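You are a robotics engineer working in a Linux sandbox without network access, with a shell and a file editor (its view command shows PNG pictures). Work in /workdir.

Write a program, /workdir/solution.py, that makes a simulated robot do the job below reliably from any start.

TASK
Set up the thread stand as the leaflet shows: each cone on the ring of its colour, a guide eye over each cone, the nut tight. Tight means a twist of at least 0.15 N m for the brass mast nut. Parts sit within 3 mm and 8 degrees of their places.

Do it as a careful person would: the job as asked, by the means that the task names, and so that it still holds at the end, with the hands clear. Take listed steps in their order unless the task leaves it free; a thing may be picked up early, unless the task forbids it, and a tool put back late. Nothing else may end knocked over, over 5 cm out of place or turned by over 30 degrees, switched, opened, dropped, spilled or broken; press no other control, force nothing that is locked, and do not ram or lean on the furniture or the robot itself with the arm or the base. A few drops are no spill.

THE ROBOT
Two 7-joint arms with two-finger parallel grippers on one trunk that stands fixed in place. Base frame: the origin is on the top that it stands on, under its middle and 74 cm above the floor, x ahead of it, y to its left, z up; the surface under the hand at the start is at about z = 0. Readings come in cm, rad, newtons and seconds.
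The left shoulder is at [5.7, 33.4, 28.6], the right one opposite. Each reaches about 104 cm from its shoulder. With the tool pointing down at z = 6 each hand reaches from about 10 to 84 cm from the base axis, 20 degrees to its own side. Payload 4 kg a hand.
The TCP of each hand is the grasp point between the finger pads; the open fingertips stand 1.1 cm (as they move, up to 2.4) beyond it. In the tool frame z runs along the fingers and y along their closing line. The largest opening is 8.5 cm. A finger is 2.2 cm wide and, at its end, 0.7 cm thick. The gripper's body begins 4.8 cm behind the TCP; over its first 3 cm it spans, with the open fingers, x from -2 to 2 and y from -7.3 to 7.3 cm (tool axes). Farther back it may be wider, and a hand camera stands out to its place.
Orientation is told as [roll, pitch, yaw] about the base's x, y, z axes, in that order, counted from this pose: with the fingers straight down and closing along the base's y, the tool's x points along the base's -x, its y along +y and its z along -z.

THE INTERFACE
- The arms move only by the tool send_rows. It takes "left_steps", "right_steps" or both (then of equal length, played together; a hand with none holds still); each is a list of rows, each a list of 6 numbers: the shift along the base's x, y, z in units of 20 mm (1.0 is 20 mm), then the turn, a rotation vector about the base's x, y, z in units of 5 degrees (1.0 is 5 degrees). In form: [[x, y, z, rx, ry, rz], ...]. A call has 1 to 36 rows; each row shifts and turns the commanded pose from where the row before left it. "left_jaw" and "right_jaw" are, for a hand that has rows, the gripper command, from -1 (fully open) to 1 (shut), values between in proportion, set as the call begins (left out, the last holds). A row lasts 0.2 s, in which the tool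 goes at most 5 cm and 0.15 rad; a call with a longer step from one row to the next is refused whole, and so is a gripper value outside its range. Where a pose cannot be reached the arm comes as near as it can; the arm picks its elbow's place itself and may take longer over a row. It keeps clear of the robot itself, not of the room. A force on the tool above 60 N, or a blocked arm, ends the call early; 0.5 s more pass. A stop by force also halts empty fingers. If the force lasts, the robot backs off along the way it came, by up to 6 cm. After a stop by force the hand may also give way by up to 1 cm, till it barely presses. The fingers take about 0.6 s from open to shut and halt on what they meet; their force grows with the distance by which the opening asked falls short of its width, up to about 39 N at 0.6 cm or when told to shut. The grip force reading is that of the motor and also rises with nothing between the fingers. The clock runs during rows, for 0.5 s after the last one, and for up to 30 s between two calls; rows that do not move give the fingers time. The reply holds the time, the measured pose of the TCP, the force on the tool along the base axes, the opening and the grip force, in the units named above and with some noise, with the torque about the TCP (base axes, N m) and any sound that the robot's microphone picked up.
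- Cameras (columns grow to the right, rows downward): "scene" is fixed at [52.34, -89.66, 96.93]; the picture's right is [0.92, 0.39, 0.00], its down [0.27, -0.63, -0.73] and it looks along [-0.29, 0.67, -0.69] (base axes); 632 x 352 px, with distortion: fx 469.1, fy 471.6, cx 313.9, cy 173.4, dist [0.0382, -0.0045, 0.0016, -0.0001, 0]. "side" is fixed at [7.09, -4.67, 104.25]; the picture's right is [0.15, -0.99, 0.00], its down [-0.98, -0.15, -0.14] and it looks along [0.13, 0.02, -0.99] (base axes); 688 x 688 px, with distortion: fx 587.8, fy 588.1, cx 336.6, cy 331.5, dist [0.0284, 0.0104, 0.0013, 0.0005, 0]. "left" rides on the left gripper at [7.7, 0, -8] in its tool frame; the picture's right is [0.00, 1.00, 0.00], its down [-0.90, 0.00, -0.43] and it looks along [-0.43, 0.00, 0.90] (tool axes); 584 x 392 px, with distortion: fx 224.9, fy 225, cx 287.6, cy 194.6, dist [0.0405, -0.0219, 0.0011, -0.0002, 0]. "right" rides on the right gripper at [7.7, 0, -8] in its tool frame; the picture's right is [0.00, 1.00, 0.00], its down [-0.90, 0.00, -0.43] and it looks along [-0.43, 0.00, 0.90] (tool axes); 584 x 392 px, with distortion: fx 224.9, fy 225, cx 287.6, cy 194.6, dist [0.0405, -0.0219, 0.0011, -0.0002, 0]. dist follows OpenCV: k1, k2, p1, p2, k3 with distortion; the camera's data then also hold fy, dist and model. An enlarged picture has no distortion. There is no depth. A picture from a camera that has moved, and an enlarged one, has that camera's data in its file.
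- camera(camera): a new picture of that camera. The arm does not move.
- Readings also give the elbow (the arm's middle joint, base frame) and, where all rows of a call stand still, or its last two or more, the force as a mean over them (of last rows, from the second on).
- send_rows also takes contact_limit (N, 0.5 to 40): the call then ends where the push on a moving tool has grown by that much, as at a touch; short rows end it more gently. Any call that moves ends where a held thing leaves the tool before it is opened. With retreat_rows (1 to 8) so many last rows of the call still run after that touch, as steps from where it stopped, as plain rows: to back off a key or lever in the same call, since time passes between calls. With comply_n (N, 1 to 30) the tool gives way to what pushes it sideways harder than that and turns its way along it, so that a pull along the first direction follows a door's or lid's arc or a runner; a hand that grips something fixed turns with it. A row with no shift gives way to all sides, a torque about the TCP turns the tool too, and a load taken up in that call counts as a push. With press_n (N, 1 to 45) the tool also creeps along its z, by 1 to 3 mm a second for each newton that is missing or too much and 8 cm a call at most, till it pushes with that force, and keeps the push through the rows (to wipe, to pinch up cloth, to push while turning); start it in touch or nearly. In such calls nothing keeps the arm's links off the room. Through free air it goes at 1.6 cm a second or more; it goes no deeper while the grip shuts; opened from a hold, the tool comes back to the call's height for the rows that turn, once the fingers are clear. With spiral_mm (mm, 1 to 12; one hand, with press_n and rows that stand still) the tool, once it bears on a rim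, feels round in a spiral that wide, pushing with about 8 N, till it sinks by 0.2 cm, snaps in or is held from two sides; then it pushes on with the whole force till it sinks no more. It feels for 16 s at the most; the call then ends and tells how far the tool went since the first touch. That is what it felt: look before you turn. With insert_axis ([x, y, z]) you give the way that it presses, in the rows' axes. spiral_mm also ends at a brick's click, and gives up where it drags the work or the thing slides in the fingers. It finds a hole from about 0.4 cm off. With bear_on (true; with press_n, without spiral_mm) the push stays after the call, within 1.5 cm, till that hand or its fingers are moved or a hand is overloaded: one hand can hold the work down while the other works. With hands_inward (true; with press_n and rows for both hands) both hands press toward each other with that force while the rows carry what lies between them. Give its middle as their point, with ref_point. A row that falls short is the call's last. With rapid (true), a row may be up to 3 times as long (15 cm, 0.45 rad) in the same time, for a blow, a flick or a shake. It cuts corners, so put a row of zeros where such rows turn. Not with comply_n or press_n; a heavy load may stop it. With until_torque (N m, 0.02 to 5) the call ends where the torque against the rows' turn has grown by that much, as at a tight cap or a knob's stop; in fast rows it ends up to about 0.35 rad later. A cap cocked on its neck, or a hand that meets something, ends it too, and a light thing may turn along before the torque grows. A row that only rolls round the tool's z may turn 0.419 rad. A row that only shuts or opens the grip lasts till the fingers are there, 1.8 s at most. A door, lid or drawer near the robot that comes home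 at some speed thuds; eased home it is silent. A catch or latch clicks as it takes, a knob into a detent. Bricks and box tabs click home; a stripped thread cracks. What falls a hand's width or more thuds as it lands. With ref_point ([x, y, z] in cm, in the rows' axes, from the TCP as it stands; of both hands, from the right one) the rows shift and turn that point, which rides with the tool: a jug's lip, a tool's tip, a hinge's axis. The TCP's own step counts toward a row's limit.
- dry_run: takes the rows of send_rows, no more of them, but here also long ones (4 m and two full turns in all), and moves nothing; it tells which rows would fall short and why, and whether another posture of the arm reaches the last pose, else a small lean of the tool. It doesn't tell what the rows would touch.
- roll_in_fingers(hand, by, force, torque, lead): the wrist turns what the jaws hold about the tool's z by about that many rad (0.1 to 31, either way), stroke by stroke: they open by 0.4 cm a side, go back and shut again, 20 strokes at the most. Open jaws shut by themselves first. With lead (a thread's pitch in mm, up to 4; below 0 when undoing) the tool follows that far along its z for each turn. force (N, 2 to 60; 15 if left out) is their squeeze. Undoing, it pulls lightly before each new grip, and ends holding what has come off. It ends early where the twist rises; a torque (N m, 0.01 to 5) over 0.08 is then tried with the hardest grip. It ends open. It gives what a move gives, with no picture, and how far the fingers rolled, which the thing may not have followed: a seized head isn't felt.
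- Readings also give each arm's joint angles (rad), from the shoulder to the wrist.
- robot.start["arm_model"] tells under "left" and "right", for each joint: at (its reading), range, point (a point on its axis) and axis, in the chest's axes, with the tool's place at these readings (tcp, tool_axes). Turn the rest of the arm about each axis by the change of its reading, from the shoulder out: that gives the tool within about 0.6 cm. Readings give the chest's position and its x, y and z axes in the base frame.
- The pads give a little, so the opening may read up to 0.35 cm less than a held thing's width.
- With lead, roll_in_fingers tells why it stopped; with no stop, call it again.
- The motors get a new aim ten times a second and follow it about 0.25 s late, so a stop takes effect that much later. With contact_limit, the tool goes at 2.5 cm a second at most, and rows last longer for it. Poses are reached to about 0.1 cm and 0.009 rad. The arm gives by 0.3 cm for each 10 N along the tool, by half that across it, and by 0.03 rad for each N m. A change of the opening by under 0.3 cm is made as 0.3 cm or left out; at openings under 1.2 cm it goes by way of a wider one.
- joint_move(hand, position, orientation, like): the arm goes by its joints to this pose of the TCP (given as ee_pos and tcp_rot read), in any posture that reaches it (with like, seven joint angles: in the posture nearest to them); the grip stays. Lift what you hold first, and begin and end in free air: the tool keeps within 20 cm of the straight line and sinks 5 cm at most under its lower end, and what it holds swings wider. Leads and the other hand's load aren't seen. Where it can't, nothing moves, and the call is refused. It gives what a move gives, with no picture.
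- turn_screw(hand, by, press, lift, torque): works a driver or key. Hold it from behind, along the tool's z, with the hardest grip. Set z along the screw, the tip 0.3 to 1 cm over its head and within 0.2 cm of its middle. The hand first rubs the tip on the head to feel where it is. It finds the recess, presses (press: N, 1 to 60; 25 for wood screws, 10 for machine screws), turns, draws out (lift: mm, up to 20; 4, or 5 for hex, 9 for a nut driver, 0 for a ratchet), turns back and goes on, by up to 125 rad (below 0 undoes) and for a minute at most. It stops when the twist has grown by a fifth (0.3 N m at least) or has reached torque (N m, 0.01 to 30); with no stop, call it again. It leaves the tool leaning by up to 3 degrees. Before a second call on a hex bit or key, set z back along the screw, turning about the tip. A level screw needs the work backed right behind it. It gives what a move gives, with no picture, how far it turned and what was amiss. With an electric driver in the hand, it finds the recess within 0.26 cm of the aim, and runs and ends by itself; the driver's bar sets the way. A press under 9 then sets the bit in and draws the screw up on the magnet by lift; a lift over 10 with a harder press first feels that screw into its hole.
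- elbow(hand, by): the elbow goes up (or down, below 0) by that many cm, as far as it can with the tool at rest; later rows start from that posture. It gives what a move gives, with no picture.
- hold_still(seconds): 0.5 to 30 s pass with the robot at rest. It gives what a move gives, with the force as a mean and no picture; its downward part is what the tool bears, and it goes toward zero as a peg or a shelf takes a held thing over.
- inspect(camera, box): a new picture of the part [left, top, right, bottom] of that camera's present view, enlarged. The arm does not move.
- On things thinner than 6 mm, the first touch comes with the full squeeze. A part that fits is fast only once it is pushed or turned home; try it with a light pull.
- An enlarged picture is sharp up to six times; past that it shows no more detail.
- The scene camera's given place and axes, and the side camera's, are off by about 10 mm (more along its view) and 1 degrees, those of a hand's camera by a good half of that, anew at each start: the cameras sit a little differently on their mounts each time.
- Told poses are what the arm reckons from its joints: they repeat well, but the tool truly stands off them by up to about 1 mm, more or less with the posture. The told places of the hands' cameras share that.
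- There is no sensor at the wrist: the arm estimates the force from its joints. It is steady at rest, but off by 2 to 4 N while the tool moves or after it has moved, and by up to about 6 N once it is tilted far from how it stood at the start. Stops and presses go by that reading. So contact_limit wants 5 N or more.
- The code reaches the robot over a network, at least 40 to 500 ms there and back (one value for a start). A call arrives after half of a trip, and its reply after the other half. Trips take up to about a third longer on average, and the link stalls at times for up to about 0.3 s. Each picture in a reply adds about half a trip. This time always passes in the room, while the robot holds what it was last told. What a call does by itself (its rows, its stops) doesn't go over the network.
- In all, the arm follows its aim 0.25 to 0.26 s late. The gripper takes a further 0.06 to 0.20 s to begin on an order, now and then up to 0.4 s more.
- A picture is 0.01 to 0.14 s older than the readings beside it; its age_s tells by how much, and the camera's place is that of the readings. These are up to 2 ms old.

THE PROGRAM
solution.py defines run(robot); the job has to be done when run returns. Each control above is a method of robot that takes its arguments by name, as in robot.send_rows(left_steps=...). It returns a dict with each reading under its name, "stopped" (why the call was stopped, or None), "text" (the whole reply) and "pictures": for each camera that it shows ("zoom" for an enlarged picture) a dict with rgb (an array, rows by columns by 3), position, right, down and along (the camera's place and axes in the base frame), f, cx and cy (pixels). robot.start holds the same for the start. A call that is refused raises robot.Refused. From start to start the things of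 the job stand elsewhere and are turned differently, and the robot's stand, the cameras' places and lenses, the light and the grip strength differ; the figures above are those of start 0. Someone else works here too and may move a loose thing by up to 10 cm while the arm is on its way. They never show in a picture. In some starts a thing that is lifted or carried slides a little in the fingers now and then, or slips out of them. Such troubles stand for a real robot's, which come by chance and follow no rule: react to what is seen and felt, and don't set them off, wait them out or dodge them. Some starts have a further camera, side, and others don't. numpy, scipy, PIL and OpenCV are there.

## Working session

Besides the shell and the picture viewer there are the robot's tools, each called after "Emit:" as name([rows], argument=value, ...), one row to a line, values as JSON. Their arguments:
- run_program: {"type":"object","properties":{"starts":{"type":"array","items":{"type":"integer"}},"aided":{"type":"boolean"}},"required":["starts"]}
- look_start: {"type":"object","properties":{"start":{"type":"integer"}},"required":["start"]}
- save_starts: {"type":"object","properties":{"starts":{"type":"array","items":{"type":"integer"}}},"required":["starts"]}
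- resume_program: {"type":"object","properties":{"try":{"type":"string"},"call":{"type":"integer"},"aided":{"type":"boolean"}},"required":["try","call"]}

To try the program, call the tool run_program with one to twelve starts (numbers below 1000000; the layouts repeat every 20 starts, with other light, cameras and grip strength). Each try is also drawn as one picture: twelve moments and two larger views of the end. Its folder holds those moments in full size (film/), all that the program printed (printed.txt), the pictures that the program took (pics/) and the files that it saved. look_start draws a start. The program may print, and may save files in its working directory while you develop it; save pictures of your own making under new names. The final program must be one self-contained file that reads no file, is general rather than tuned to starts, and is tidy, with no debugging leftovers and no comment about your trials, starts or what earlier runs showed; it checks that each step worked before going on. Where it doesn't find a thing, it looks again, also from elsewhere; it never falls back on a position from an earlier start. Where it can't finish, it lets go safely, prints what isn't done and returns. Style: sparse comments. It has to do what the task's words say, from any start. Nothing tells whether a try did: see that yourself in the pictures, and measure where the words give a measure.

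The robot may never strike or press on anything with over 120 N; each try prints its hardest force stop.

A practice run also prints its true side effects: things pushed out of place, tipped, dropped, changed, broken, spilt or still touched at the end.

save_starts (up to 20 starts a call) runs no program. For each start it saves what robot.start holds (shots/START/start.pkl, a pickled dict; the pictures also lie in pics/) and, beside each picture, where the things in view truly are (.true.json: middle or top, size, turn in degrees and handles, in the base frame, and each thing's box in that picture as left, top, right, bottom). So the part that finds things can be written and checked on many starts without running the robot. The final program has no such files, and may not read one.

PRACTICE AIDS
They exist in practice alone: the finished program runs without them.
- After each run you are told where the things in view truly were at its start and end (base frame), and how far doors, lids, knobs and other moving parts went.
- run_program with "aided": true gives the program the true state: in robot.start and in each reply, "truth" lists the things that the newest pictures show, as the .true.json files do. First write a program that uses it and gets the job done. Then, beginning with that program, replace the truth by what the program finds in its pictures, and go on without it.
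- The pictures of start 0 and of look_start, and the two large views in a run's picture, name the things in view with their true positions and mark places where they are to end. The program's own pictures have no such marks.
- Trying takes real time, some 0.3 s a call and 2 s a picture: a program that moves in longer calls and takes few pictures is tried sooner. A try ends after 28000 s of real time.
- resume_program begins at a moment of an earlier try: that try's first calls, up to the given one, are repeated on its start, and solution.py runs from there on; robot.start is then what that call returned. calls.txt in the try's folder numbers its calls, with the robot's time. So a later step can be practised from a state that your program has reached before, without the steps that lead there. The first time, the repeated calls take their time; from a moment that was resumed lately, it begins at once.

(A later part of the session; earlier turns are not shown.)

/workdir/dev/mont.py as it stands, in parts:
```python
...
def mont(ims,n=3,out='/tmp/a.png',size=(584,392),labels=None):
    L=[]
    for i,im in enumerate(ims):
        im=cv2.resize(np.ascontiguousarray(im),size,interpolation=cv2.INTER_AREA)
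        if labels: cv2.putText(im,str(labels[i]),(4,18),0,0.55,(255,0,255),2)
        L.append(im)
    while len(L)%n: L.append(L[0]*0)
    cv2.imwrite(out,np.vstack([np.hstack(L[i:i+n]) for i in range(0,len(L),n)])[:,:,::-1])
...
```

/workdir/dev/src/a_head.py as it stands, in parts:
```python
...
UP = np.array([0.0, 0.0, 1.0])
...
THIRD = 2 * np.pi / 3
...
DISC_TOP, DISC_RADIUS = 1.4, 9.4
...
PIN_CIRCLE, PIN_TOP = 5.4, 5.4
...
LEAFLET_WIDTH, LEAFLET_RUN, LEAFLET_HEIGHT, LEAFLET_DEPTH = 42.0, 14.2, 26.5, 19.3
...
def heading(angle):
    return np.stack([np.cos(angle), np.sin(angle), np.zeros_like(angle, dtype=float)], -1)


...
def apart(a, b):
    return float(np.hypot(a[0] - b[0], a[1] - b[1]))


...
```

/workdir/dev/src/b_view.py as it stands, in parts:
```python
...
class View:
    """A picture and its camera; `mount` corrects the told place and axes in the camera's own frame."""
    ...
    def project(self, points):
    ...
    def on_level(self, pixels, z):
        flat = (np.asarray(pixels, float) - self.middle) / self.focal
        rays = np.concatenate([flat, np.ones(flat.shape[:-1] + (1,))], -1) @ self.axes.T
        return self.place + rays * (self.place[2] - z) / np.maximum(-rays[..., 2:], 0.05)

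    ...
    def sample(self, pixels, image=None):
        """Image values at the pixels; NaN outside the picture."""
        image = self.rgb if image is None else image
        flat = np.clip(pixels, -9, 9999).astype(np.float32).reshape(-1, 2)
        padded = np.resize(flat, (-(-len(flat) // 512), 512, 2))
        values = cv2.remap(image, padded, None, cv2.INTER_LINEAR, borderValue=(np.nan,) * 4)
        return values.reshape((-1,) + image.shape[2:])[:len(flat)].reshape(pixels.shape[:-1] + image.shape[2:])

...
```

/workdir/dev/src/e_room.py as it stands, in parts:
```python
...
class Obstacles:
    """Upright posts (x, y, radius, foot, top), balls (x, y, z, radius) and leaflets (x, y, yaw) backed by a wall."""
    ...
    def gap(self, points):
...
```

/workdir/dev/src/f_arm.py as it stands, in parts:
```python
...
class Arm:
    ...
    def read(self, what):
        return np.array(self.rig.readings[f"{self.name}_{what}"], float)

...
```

```bash
cd /workdir; cat > dev/data.py <<'E'
import glob,pickle,cv2,numpy as np,sys,os
sys.path.insert(0,os.path.dirname(__file__))
np.set_printoptions(suppress=True,precision=2,linewidth=170)
def src(*parts):
    ns={'__name__':'builtins'}
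    fs=sorted(glob.glob('/workdir/dev/src/*.py'))
    code=''.join(open(f).read() for f in fs if not os.path.basename(f).startswith(('y_','z_')))
    exec(compile(code,'/tmp/all.py','exec'),ns); open('/tmp/all.py','w').write(code)
    ns['dbg']=lambda *a:None; ns['WALL']=lambda p:99
    return ns
def surveys():
    for f in sorted(glob.glob('/workdir/runs/00[67]_*/log.pkl')):
        d=pickle.load(open(f,'rb'))
        for e in d['log']: e['pic']['rgb']=cv2.imdecode(e['pic']['rgb'],1)
        yield f.split('/')[-2],d
E
python3 - <<'E'
import sys; sys.path.insert(0,'dev')
from data import *; from mont import mont
ims=[];lab=[]
for i,(n,d) in enumerate(surveys()):
    L=d['log']; k=[2,9,18,25][i%4]
    for j in (k,k+2):
        ims.append(L[j]['pic']['rgb']); lab.append(n[9:]+' '+L[j]['cam']+' '+L[j]['tag'])
mont(ims[:16],4,size=(438,294),labels=lab)
E
```

```text
(no output)
```

View /tmp/a.png

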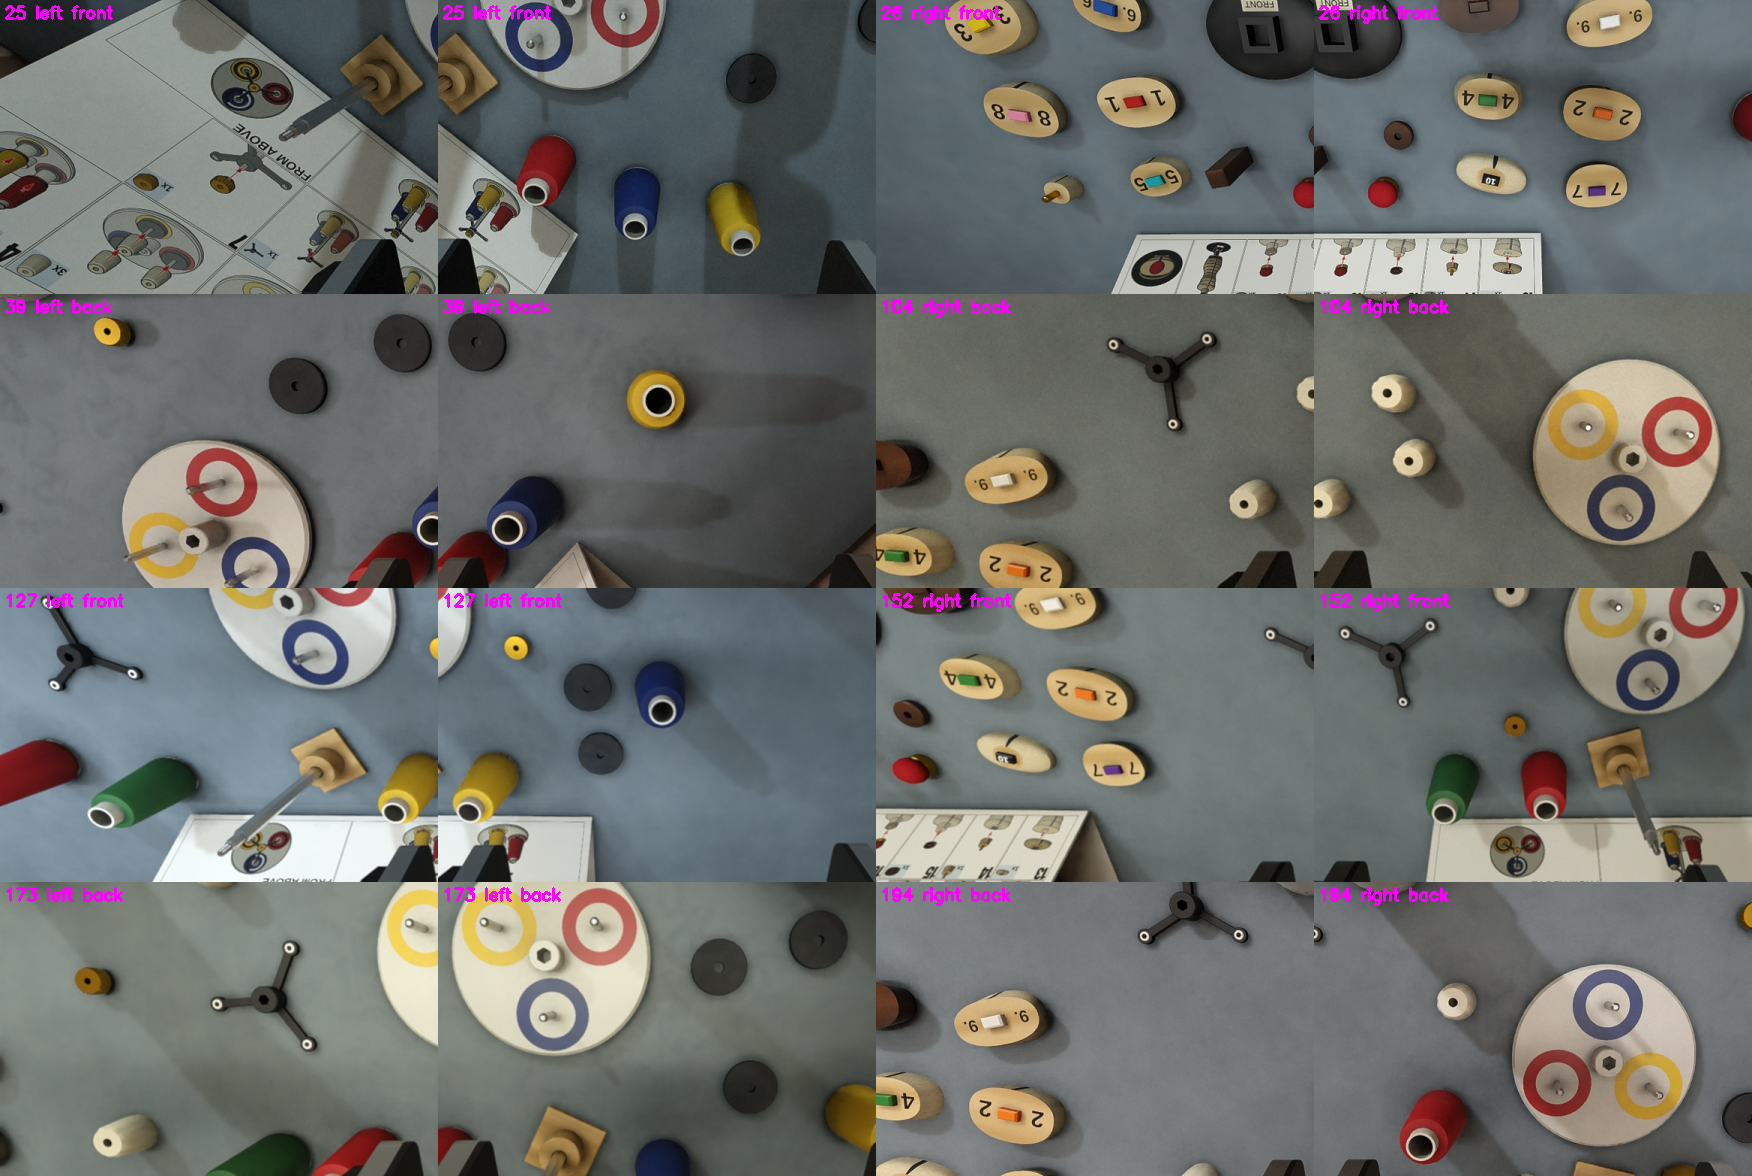

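```bash
cd /workdir
cat > dev/src/c_find.py <<'E'
# Finding things from afar

PART_HEIGHTS = {"washer": 0.8, "holder": 3.4, "cone": 10.0, "guide": 1.6, "nut": 1.45}


@dataclass(eq=False)
class Thing:
    """A thing standing upright with the middle of its foot at `place`."""
    kind: str
    place: np.ndarray
    yaw: float = 0.0
    colour: str = ""
    score: float = 0.0


def circle(centre, radius, count=16):
    return np.asarray(centre, float) + radius * heading(np.arange(count) * 2 * np.pi / count)


def log_colours(view, points):
    return np.log(view.sample(view.project(points)) + 6)


def typical(values):
    values = values.reshape(-1, values.shape[-1])
    values = values[~np.isnan(values).any(1)]
    return np.median(values, 0) if len(values) else np.full(values.shape[1], np.nan)


def colour_name(tint):
    """The name of a log colour taken relative to a grey."""
    red, green, blue = tint
    if red - green > 0.6 and red - blue > 0.5:
        return "red"
    if min(red, green) - blue > 0.4:
        return "yellow"
    if blue - red > 0.25 and blue - green > 0.2:
        return "blue"
    if green - red > 0.2 and green - blue > 0.15:
        return "green"
    return ""


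class Level:
    """A view redrawn from above on the level plane at height z, in log colours."""

    def __init__(self, view, z, cell=0.125):
        corners = view.on_level(np.array([[0, 0], [1, 0], [0, 1], [1, 1]]) * view.size, z)[:, :2]
        span = 1.7 * (view.place[2] - z)
        self.low = np.maximum(corners.min(0), view.place[:2] - span)
        high = np.maximum(np.minimum(corners.max(0), view.place[:2] + span), self.low + 1)
        self.z, self.cell = z, cell
        x, y = (np.arange(a, b, cell) for a, b in zip(self.low, high))
        self.colours = log_colours(view, np.stack(np.broadcast_arrays(x[:, None], y[None, :], z), -1))
        self.light = self.colours.mean(2)

    def around(self, image, radius, count):
        pad = int(radius / self.cell) + 2
        wide = np.pad(image, pad, constant_values=np.nan)
        rows, columns = image.shape
        steps = np.round(circle([0, 0, 0], radius / self.cell, count)[:, :2]).astype(int) + pad
        return np.stack([wide[i:i + rows, j:j + columns] for i, j in steps])

    def peaks(self, contrasts, spare, least, most=12):
        """Places where all but `spare` of the contrasts exceed `least`, with their scores."""
        contrasts = np.sort(np.nan_to_num(contrasts, nan=-0.1), axis=0)
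        score = cv2.GaussianBlur(contrasts[spare:spare + 3].mean(0), (0, 0), 1.0)
        width = int(2.0 / self.cell) | 1
        tops = np.argwhere((score == cv2.dilate(score, np.ones((width, width)))) & (contrasts[spare] > least))
        tops = sorted(tops, key=lambda top: -score[tuple(top)])[:most]
        return [(np.r_[self.low + top * self.cell, self.z], float(score[tuple(top)])) for top in tops]


def ground_colour(view, place, radius):
    return typical(log_colours(view, circle([place[0], place[1], 0], radius, 24)))


def on_foot(top, kind):
    return top - PART_HEIGHTS[kind] * UP


def find_washers(view):
    level = Level(view, 0.5, 0.2)
    contrasts = level.around(level.light, 3.3, 16) - level.around(level.light, 2.1, 16)
    for place, score in level.peaks(contrasts, 3, 0.12):
        face = log_colours(view, np.vstack([circle(place, radius) for radius in (1.1, 1.6, 2.1)]))
        tint = typical(face) - ground_colour(view, place, 3.6)
        uneven = np.nanmedian(np.abs(face - typical(face)))
        FEAT("washer", place, score, tint.mean(), np.ptp(tint), tint[0] - tint[2], uneven)
        if -1.3 < tint.mean() < -0.2 and np.ptp(tint) < 0.4 and uneven < 0.15:
            yield Thing("washer", place * [1, 1, 0], score=score)


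def find_bored(view, kind, face_radius):
    """Places where a plain top face surrounds a dark bore, with the face's colour relative to the table."""
    level = Level(view, PART_HEIGHTS[kind])
    bore = cv2.GaussianBlur(level.light, (0, 0), 1.0)
    for place, score in level.peaks(level.around(level.light, face_radius, 12) - bore, 0, 0.2):
        face = log_colours(view, np.vstack([circle(place, face_radius * share) for share in (0.85, 1.15)]))
        if np.isnan(face).any():
            continue
        rim = log_colours(view, circle(place, 2.2 * face_radius + 0.3)).mean(1)
        drop = np.nanquantile(typical(face).mean() - np.r_[rim, typical(face).mean()], 0.75)
        yield place, score, typical(face) - ground_colour(view, place, 4.5), float(face.std(0).max()), drop


def find_holders(view):
    for place, score, tint, uneven, drop in find_bored(view, "holder", 0.9):
        FEAT("holder", place, score, tint.mean(), tint[0] - tint[2], tint[1] - tint[2], uneven, drop)
        if tint.mean() > 0.15 and 0.08 < tint[0] - tint[2] < 0.65 and uneven < 0.14 and drop > 0.2:
            yield Thing("holder", on_foot(place, "holder"), score=score)


def find_nuts(view):
    for place, score, tint, uneven, drop in find_bored(view, "nut", 0.75):
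        outside = typical(log_colours(view, circle(place, 2.3))) - ground_colour(view, place, 4.5)
        FEAT("nut", place, score, tint.mean(), tint[0] - tint[2], tint[1] - tint[2], uneven, outside[0] - outside[2])
        if tint[0] - tint[2] > 0.7 and tint[1] - tint[2] > 0.5 and uneven < 0.25 and outside[0] - outside[2] < 0.3:
            yield Thing("nut", on_foot(place, "nut"), score=score)


def find_cones(view):
    level = Level(view, PART_HEIGHTS["cone"], 0.08)
    pale = level.colours.min(2)
    contrasts = level.around(pale, 1.14, 16) - np.maximum(level.around(pale, 0.75, 16), level.around(pale, 0.3, 16))
    for place, score in level.peaks(contrasts, 2, 0.2):
        white = typical(log_colours(view, circle(place, 1.14)))
        thread = log_colours(view, circle(place - UP, 1.8, 24)) - white
        names = [colour_name(tint) for tint in thread]
        colour = max(("red", "yellow", "blue", "green"), key=names.count)
        FEAT("cone", place, score, names.count(colour), *typical(thread))
        if names.count(colour) >= 9:
            yield Thing("cone", on_foot(place, "cone"), colour=colour, score=score)


def find_guides(view):
    level = Level(view, 1.1)
    contrasts = level.around(level.light, 2.0, 16) - level.around(level.light, 0.7, 16)
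    yaws = np.radians(np.arange(0, 120, 2.0))
    along = heading(yaws[:, None, None] + THIRD * np.arange(3)[:, None])
    across = np.cross(UP, along)
    for place, _ in level.peaks(contrasts, 7, 0.2):
        best = (0, None, None)
        for dx, dy in product(np.arange(-0.4, 0.5, 0.2), repeat=2):
            hub = np.array([place[0] + dx, place[1] + dy, 0.45])
            arms = hub + along * np.array([2.6, 3.4, 4.2])[:, None]
            light = [log_colours(view, points).mean(-1) for points in
                     (arms, arms + 0.8 * across, arms - 0.8 * across, hub + PIN_CIRCLE * along + 0.33 * across,
                      hub + PIN_CIRCLE * along - 0.33 * across)]
            dark = np.nan_to_num(np.minimum(light[1], light[2]) - light[0]).mean(2)
            eyes = np.nan_to_num(np.minimum(light[3], light[4]) - light[0][..., 2:])[..., 0]
            scores = np.sort(np.minimum(dark, 0.6) + np.minimum(eyes, 1.5) / 2, axis=1) @ [0.2, 0.6, 0.2]
            scores = np.where(np.median(dark, axis=1) > 0.15, scores, 0)
            best = max(best, (scores.max(), hub, yaws[scores.argmax()]), key=lambda entry: entry[0])
        FEAT("guide", place, best[0])
        if best[0] > 0.55:
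            yield Thing("guide", best[1] * [1, 1, 0], best[2], score=best[0])


def find_blocks(view):
    level = Level(view, 0.8, 0.25)
    warm = level.colours[..., 0] - level.colours[..., 2]
    contrasts = level.around(warm, 2.7, 16) - level.around(warm, 5.2, 16)
    sides = heading(np.radians(np.arange(0, 90, 3.0))[:, None, None] + np.arange(4)[:, None] * np.pi / 2)
    rim = np.array([-2.75, -1.4, 0, 1.4, 2.75])[:, None] * np.cross(UP, sides)
    for place, _ in level.peaks(contrasts, 5, 0.35):
        best = (0, None)
        for dx, dy in product(np.arange(-0.9, 1.0, 0.3), repeat=2):
            middle = place + [dx, dy, 0]
            inner, outer = (log_colours(view, middle + rim + sides * reach) @ [1, 0, -1] for reach in (2.8, 3.8))
            score = np.sort(np.nan_to_num(inner - outer).reshape(len(sides), -1), axis=1)[:, 4:9].mean(1).max()
            best = max(best, (score, middle), key=lambda entry: entry[0])
        if best[1] is None:
            continue
        tint = typical(log_colours(view, circle(best[1], 2.6))) - ground_colour(view, best[1], 5.5)
        FEAT("block", place, best[0], tint[0] - tint[2], tint[0] - tint[1])
        if best[0] > 0.55 and 0.1 < tint[0] - tint[1] < 0.7:
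            yield Thing("block", best[1] * [1, 1, 0], score=best[0])


def ring_colour(view, centre):
    white = typical(log_colours(view, circle(centre, 3.8)))
    return colour_name(typical(log_colours(view, circle(centre, 3.1))) - white)


def find_bases(view):
    """The base by two neighbouring rings on a pale disc; its yaw points to one of its pins."""
    level = Level(view, DISC_TOP, 0.25)
    pale = level.colours.min(2)
    contrasts = np.minimum(level.around(pale, 1.6, 16), level.around(pale, 3.85, 16)) - level.around(pale, 2.85, 16)
    rings = [(place, score) for place, score in level.peaks(contrasts, 5, 0.2) if ring_colour(view, place)]
    for (a, score_a), (b, score_b) in product(rings, repeat=2):
        if abs(apart(a, b) - PIN_CIRCLE * np.sqrt(3)) < 0.7:
            middle = (a + b) / 2 + np.cross(UP, b - a) / (2 * np.sqrt(3))
            edge = log_colours(view, circle(middle, 8.7, 24)) - log_colours(view, circle(middle, 10.6, 24))
            FEAT("base", middle, score_a + score_b, np.quantile(np.nan_to_num(edge.mean(1)), 0.4))
            if np.quantile(np.nan_to_num(edge.mean(1)), 0.4) > 0.15:
                yield Thing("base", middle * [1, 1, 0], np.arctan2(*(a - middle)[1::-1]), score=score_a + score_b)


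FINDERS = {"washer": find_washers, "holder": find_holders, "cone": find_cones, "guide": find_guides,
           "nut": find_nuts, "block": find_blocks, "base": find_bases}


def leaflet_scores(views, guesses):
    """How well a pale board stands out along its outline, for each guess (x, y, yaw) of its lower edge."""
    half, shares = LEAFLET_WIDTH / 2, np.linspace(0.08, 0.92, 6)
    length = np.hypot(LEAFLET_RUN, LEAFLET_HEIGHT)
    slope = np.array([LEAFLET_RUN, 0, LEAFLET_HEIGHT]) / length
    sideways = np.array([0, 1.0, 0])
    edges = [(slope * height + sideways * half * (2 * share - 1), slope * way)
             for height, way in ((0, -1), (length, 1)) for share in shares]
    edges += [(slope * length * share + sideways * half * way, sideways * way) for way in (-1, 1) for share in shares]
    spots, outward = np.array(edges).transpose(1, 0, 2)
    local = np.stack([spots - 1.2 * outward, spots + 1.6 * outward])
    local[..., 2] = np.maximum(local[..., 2], 0)
    along = heading(guesses[:, 2])[:, None, None]
    points = (np.c_[guesses[:, :2], np.zeros(len(guesses))][:, None, None] + local[..., :1] * along
              + local[..., 1:2] * np.cross(UP, along) + local[..., 2:] * UP)
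    total = np.zeros(len(guesses))
    for view in views:
        pale = view.sample(view.project(points), np.log(view.rgb.min(2) + 6))
        contrast = np.clip(np.nan_to_num(pale[:, 0] - pale[:, 1]), -0.4, 0.4)
        facing = np.einsum("nj,nj->n", view.place - points[:, 0, 0], slope[0] * UP - slope[2] * along[:, 0, 0]) > 3
        total += contrast.mean(1) * facing
    return total / 0.4


def find_leaflet(views, near):
    """The middle of the lower edge and the yaw of the leaflet that faces a point."""
    yaws, depths, offsets = np.meshgrid(np.radians(np.arange(-100, 101, 4)), np.arange(12, 46, 1.5), np.arange(-30, 31, 2))
    yaws, depths, offsets = yaws.ravel(), depths.ravel()[:, None], offsets.ravel()[:, None]
    guesses = np.c_[(near + depths * heading(yaws) + offsets * heading(yaws + np.pi / 2))[:, :2], yaws]
    for shrink in (1, 0.5, 0.25):
        scores = leaflet_scores(views, guesses)
        nudges = np.array(list(product((-1, 0, 1), repeat=3))) * [1, 1, 0.04] * shrink
        guesses = (guesses[np.argsort(-scores)[:30], None] + nudges).reshape(-1, 3)
    scores = leaflet_scores(views, guesses)
    return tuple(guesses[scores.argmax()]), scores.max()


E
cat > dev/t_find.py <<'E'
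import sys,time; sys.path.insert(0,'dev')
from data import *
S=src(); globals().update({k:v for k,v in S.items() if not k.startswith('__')})
NAMES={'washer':'felt washer','holder':'cone holder','cone':'thread cone','guide':'thread guide','nut':'brass mast nut','block':'mast block','base':'stand base'}
feats={k:([],[]) for k in NAMES}
for n,d in surveys():
    T={}
    for t in d['truth']+[t for e in d['log'] for t in (e['truth'] or [])]: T[(t['name'],round(t['centre'][0]/2),round(t['centre'][1]/2))]=t
    T=list(T.values())
    def match(kind,p):
        for t in T:
            if t['name'].endswith(NAMES[kind]) and apart(t['centre'],p)<(3.2 if kind=='guide' else 2): return t
    base=[t for t in T if 'stand base' in t['name']][0]; lf=min([t for t in T if t['name']=='leaflet'],key=lambda t:apart(t['centre'],base['centre']))
    yaw=np.radians(lf['yaw']+90); c=np.array(lf['centre'])-9.65*heading(yaw); ob=Obstacles([],[],[(c[0],c[1],yaw)])
    def hidden(kind,p): return ob.gap(np.linspace(p,v.place,20)).min()<-1.5 or (kind!='base' and apart(p,base['centre'])<10)
    def FEAT(kind,p,*f):
        if not hidden(kind,p): feats[kind][0 if match(kind,p) else 1].append(f)
    S['FEAT']=FEAT
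    hits={}; fp=[]; t0=time.time()
    for i,e in enumerate(d['log']):
        if 'dist' in e['pic']: continue
        v=View(e['pic'])
        for kind,f in FINDERS.items():
            for th in f(v):
                if hidden(kind,th.place): continue
                t=match(kind,th.place)
                if t and (kind!='cone' or t['name'].startswith(th.colour)): hits.setdefault((t['name'],round(t['centre'][0]),round(t['centre'][1])),[]).append(th.score)
                else: fp.append((i,kind,th.colour,th.place[:2].round().tolist(),round(float(th.score),2)))
    want={(t['name'],round(t['centre'][0]),round(t['centre'][1])) for t in T if any(t['name'].endswith(x) for x in NAMES.values())}
    print(n,'%.1fs'%(time.time()-t0),'few:',{k:len(hits.get(k,[])) for k in want if len(hits.get(k,[]))<2},'FP',fp)
    full=[View(e['pic']) for e in d['log'] if 'dist' in e['pic'] and e['tag']=='front']; t0=time.time()
    g,s=find_leaflet(full,np.array(base['centre'])*[1,1,0]); print('    leaflet err',np.array(g)-[c[0],c[1],yaw],round(s,2),'%.1fs'%(time.time()-t0),'base in full',[len(list(find_bases(v))) for v in full])
for k,(a,b) in feats.items():
    print(k,len(a),len(b)); print(np.nanquantile(np.array(a),[0,.03,.1,.5,.9,1],axis=0).T)
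pickle.dump(feats,open('/tmp/feats.pkl','wb'))
E
python3 dev/t_find.py 2>&1 | cut -c1-600
```

```text
006_start25 8.7s few: {('cone holder', -8, 10): 0} FP [(1, 'guide', '', [28.0, -17.0], 0.72), (10, 'washer', '', [26.0, -18.0], 0.13), (11, 'washer', '', [41.0, -4.0], 0.14), (21, 'washer', '', [-6.0, 44.0], 0.27), (27, 'washer', '', [27.0, -19.0], 0.09), (28, 'washer', '', [6.0, 0.0], 0.13), (28, 'cone', 'blue', [6.0, 6.0], 0.25)]
    leaflet err [-0.87 -0.48 -0.01] 1.85 1.2s base in full [3, 3, 3, 3]
006_start26 6.1s few: {('yellow thread cone', 32, 78): 0, ('felt washer', 50, 71): 1, ('felt washer', 18, 82): 0} FP [(1, 'holder', '', [28.0, -7.0], 0.44), (1, 'holder', '', [29.0, -12.0], 0.42), (2, 'holder', '', [28.0, -7.0], 0.45), (9, 'holder', '', [37.0, -54.0], 0.6), (10, 'holder', '', [28.0, -7.0], 0.41), (10, 'holder', '', [29.0, -12.0], 0.4), (11, 'holder', '', [28.0, -7.0], 0.41), (11, 'holder', '', [29.0, -12.0], 0.4), (17, 'washer', '', [1.0, -1.0], 0.25), (17, 'washer', '', [-3.0, -1.0], 0.07), (18, 'guide', '', [32.0, -32.0], 0.7), (21, 'washer', '', [-0.0, 47.0], 0.2), (27, 'wa
    leaflet err [-0.18 -0.59 -0.01] 2.82 1.0s base in full [3, 0, 3, 3]
006_start39 5.7s few: {('cone holder', 42, -49): 1} FP [(21, 'washer', '', [-4.0, 48.0], 0.12)]
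    leaflet err [0.4  1.82 0.01] 2.78 1.0s base in full [3, 3, 3, 0]
007_start104 8.4s few: {} FP [(2, 'washer', '', [52.0, -37.0], 0.2), (2, 'cone', 'blue', [52.0, 1.0], 0.24), (4, 'cone', 'blue', [52.0, 1.0], 0.26), (6, 'washer', '', [42.0, 53.0], 0.23), (6, 'washer', '', [42.0, 67.0], 0.18), (6, 'washer', '', [43.0, 71.0], 0.15), (8, 'holder', '', [27.0, -60.0], 0.4), (8, 'holder', '', [28.0, -65.0], 0.39), (9, 'holder', '', [28.0, -65.0], 0.42), (9, 'holder', '', [45.0, -60.0], 0.33), (11, 'cone', 'blue', [41.0, -5.0], 0.37), (11, 'cone', 'blue', [51.0, -4.0], 0.26), (17, 'washer', '', [1.0, 0.0], 0.29), (25, 'holder', '', [27.0, -59.0], 0.43), (25, 'cone',
    leaflet err [0.08 0.46 0.  ] 2.81 1.6s base in full [3, 3, 3, 3]
007_start127 6.1s few: {('red thread cone', 46, -46): 1} FP [(6, 'washer', '', [42.0, 53.0], 0.2), (6, 'washer', '', [43.0, 71.0], 0.16), (8, 'holder', '', [29.0, -65.0], 0.48), (8, 'holder', '', [28.0, -60.0], 0.46), (9, 'holder', '', [29.0, -65.0], 0.49), (9, 'holder', '', [28.0, -60.0], 0.48), (9, 'guide', '', [46.0, -61.0], 0.67), (17, 'washer', '', [-0.0, 1.0], 0.19), (20, 'cone', 'blue', [30.0, 7.0], 0.23), (25, 'holder', '', [29.0, -65.0], 0.51), (25, 'holder', '', [28.0, -60.0], 0.49), (25, 'cone', 'blue', [25.0, -62.0], 0.24), (26, 'guide', '', [-1.0, -3.0], 0.92), (28, 'washer', '', 
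    leaflet err [-0.    0.28 -0.  ] 2.65 1.1s base in full [1, 1, 3, 3]
007_start152 7.4s few: {('yellow thread cone', 57, 18): 0} FP [(2, 'cone', 'blue', [51.0, 2.0], 0.24), (4, 'cone', 'blue', [51.0, 2.0], 0.25), (6, 'washer', '', [42.0, 57.0], 0.22), (6, 'washer', '', [42.0, 68.0], 0.19), (6, 'guide', '', [42.0, 79.0], 0.58), (8, 'holder', '', [28.0, -59.0], 0.34), (8, 'holder', '', [27.0, -54.0], 0.33), (9, 'holder', '', [28.0, -59.0], 0.36), (25, 'holder', '', [27.0, -54.0], 0.37), (25, 'holder', '', [28.0, -59.0], 0.37), (25, 'cone', 'blue', [25.0, -57.0], 0.34)]
    leaflet err [0.12 0.3  0.  ] 2.74 1.3s base in full [1, 3, 3, 3]
007_start173 8.3s few: {('thread guide', 23, -11): 1, ('yellow thread cone', 33, 39): 1} FP [(4, 'cone', 'blue', [42.0, 17.0], 0.31), (6, 'washer', '', [38.0, 80.0], 0.16), (6, 'washer', '', [37.0, 75.0], 0.11), (8, 'holder', '', [18.0, -46.0], 0.34), (8, 'holder', '', [18.0, -41.0], 0.33), (8, 'guide', '', [22.0, -66.0], 0.57), (9, 'cone', 'blue', [34.0, -59.0], 0.24), (9, 'guide', '', [46.0, -84.0], 0.55), (13, 'guide', '', [42.0, 24.0], 0.55), (17, 'washer', '', [-2.0, 1.0], 0.33), (17, 'washer', '', [-5.0, 1.0], 0.13), (17, 'washer', '', [-6.0, -3.0], 0.07), (22, 'washer', '', [35.0, 77.0]
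    leaflet err [-0.32 -0.1   0.01] 3.08 1.1s base in full [0, 3, 0, 3]
007_start194 7.0s few: {('cone holder', 40, -46): 1, ('cone holder', 41, -19): 1} FP [(2, 'cone', 'blue', [45.0, 1.0], 0.25), (6, 'washer', '', [40.0, 71.0], 0.23), (6, 'washer', '', [40.0, 52.0], 0.15), (8, 'holder', '', [23.0, -59.0], 0.46), (8, 'holder', '', [24.0, -64.0], 0.44), (8, 'cone', 'blue', [22.0, -62.0], 0.3), (8, 'guide', '', [26.0, -63.0], 0.57), (9, 'washer', '', [33.0, -74.0], 0.09), (17, 'washer', '', [-1.0, -1.0], 0.36), (17, 'washer', '', [-4.0, -1.0], 0.13), (17, 'guide', '', [3.0, -3.0], 0.61), (22, 'washer', '', [36.0, 52.0], 0.12), (25, 'washer', '', [33.0, -73.0], 0.11
    leaflet err [-0.11 -0.57 -0.01] 2.62 1.2s base in full [3, 3, 3, 3]
007_start40 7.0s few: {} FP [(6, 'washer', '', [40.0, 71.0], 0.16), (8, 'holder', '', [24.0, -55.0], 0.4), (8, 'holder', '', [23.0, -50.0], 0.39), (8, 'guide', '', [26.0, -74.0], 0.77), (9, 'washer', '', [59.0, -91.0], 0.08), (9, 'cone', 'blue', [38.0, -66.0], 0.26), (11, 'cone', 'blue', [47.0, -5.0], 0.2), (17, 'washer', '', [0.0, 0.0], 0.25), (25, 'holder', '', [23.0, -55.0], 0.41), (25, 'holder', '', [22.0, -50.0], 0.4), (25, 'guide', '', [25.0, -74.0], 0.66), (28, 'washer', '', [0.0, -1.0], 0.22)]
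    leaflet err [-0.15 -0.32  0.03] 2.42 1.2s base in full [1, 3, 0, 1]
007_start61 7.2s few: {} FP [(2, 'washer', '', [51.0, -33.0], 0.12), (6, 'washer', '', [42.0, 57.0], 0.2), (6, 'washer', '', [43.0, 73.0], 0.19), (8, 'holder', '', [28.0, -62.0], 0.45), (8, 'cone', 'blue', [26.0, -61.0], 0.29), (9, 'holder', '', [28.0, -62.0], 0.46), (17, 'washer', '', [-0.0, -1.0], 0.36), (17, 'guide', '', [-6.0, -3.0], 0.66), (18, 'washer', '', [28.0, -29.0], 0.11), (18, 'guide', '', [38.0, -33.0], 0.66), (21, 'washer', '', [-1.0, 46.0], 0.19), (25, 'holder', '', [28.0, -62.0], 0.49), (25, 'holder', '', [27.0, -57.0], 0.48), (28, 'cone', 'blue', [16.0, 1.0], 0.13)]
    leaflet err [-0.12 -1.26  0.02] 2.78 1.3s base in full [3, 3, 3, 3]
007_start83 6.8s few: {} FP [(1, 'guide', '', [26.0, -20.0], 0.65), (6, 'washer', '', [41.0, 77.0], 0.2), (6, 'washer', '', [40.0, 68.0], 0.16), (8, 'holder', '', [23.0, -49.0], 0.33), (8, 'holder', '', [22.0, -44.0], 0.32), (8, 'guide', '', [26.0, -68.0], 0.66), (18, 'guide', '', [27.0, -21.0], 0.86), (19, 'cone', 'blue', [9.0, 14.0], 0.3), (21, 'washer', '', [-1.0, 46.0], 0.16), (25, 'holder', '', [23.0, -49.0], 0.36), (25, 'holder', '', [22.0, -45.0], 0.33), (25, 'guide', '', [25.0, -68.0], 0.65)]
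    leaflet err [-0.27  0.66  0.02] 2.67 1.2s base in full [1, 3, 3, 3]
washer 124 243
[[ 0.12  0.29  0.4   0.53  0.64  0.69]
 [-0.84 -0.81 -0.8  -0.71 -0.61 -0.5 ]
 [ 0.02  0.06  0.07  0.09  0.12  0.13]
 [ 0.01  0.06  0.07  0.09  0.12  0.13]
 [ 0.02  0.02  0.02  0.03  0.05  0.14]]
holder 119 1058
[[ 1.17  1.24  1.29  1.41  1.64  1.91]
 [ 0.48  0.49  0.51  0.61  0.7   1.02]
 [ 0.08  0.12  0.16  0.22  0.27  0.32]
 [-0.01  0.07  0.1   0.12  0.14  0.17]
 [ 0.    0.    0.    0.01  0.04  0.11]
 [ 0.47  0.52  0.57  0.71  0.89  1.29]]
cone 102 64
[[ 0.48  0.55  0.62  1.06  1.44  2.63]
 [12.   16.   17.   18.   24.   24.  ]
 [-1.69 -1.63 -1.59 -1.05 -0.08 -0.03]
 [-1.6  -1.53 -1.44 -1.26 -0.26 -0.17]
 [-1.54 -1.5  -1.43 -1.12 -0.67 -0.54]]
guide 64 1875
[[0.   0.   0.   0.56 0.84 0.96]]
nut 56 831
[[ 0.26  0.72  0.81  1.04  1.3   1.52]
 [-0.91 -0.86 -0.67 -0.19  0.21  0.6 ]
 [ 0.    0.2   1.36  1.73  1.96  2.06]
 [-0.04  0.13  1.11  1.38  1.49  1.57]
 [ 0.01  0.02  0.03  0.07  0.1   0.81]
 [-0.03 -0.03 -0.01 -0.    0.02  0.06]]
block 28 153
[[0.11 0.36 0.56 0.71 0.76 0.82]
 [0.61 0.68 0.71 0.77 0.84 0.92]
 [0.14 0.23 0.28 0.31 0.34 0.39]]
base 215 221
[[0.5  1.02 1.11 1.4  1.72 2.03]
 [0.   0.   0.41 0.49 0.57 0.61]]
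```

```bash
cd /workdir; ls; ls dev dev/src runs
```

```text
dev
pics
runs
shots
solution.py
start0
dev:
collect.py
data.py
exlib.py
m1.py
m2.py
m3.py
m4.py
mont.py
src
t_find.py
vis0.py

dev/src:
a_head.py
b_view.py
c_find.py
e_room.py
f_arm.py
y_dbg.py

runs:
002_start2
003_start0
004_start0
005_start0
006_start25
006_start26
006_start39
007_start104
007_start127
007_start152
007_start173
007_start194
007_start40
007_start61
007_start83
```

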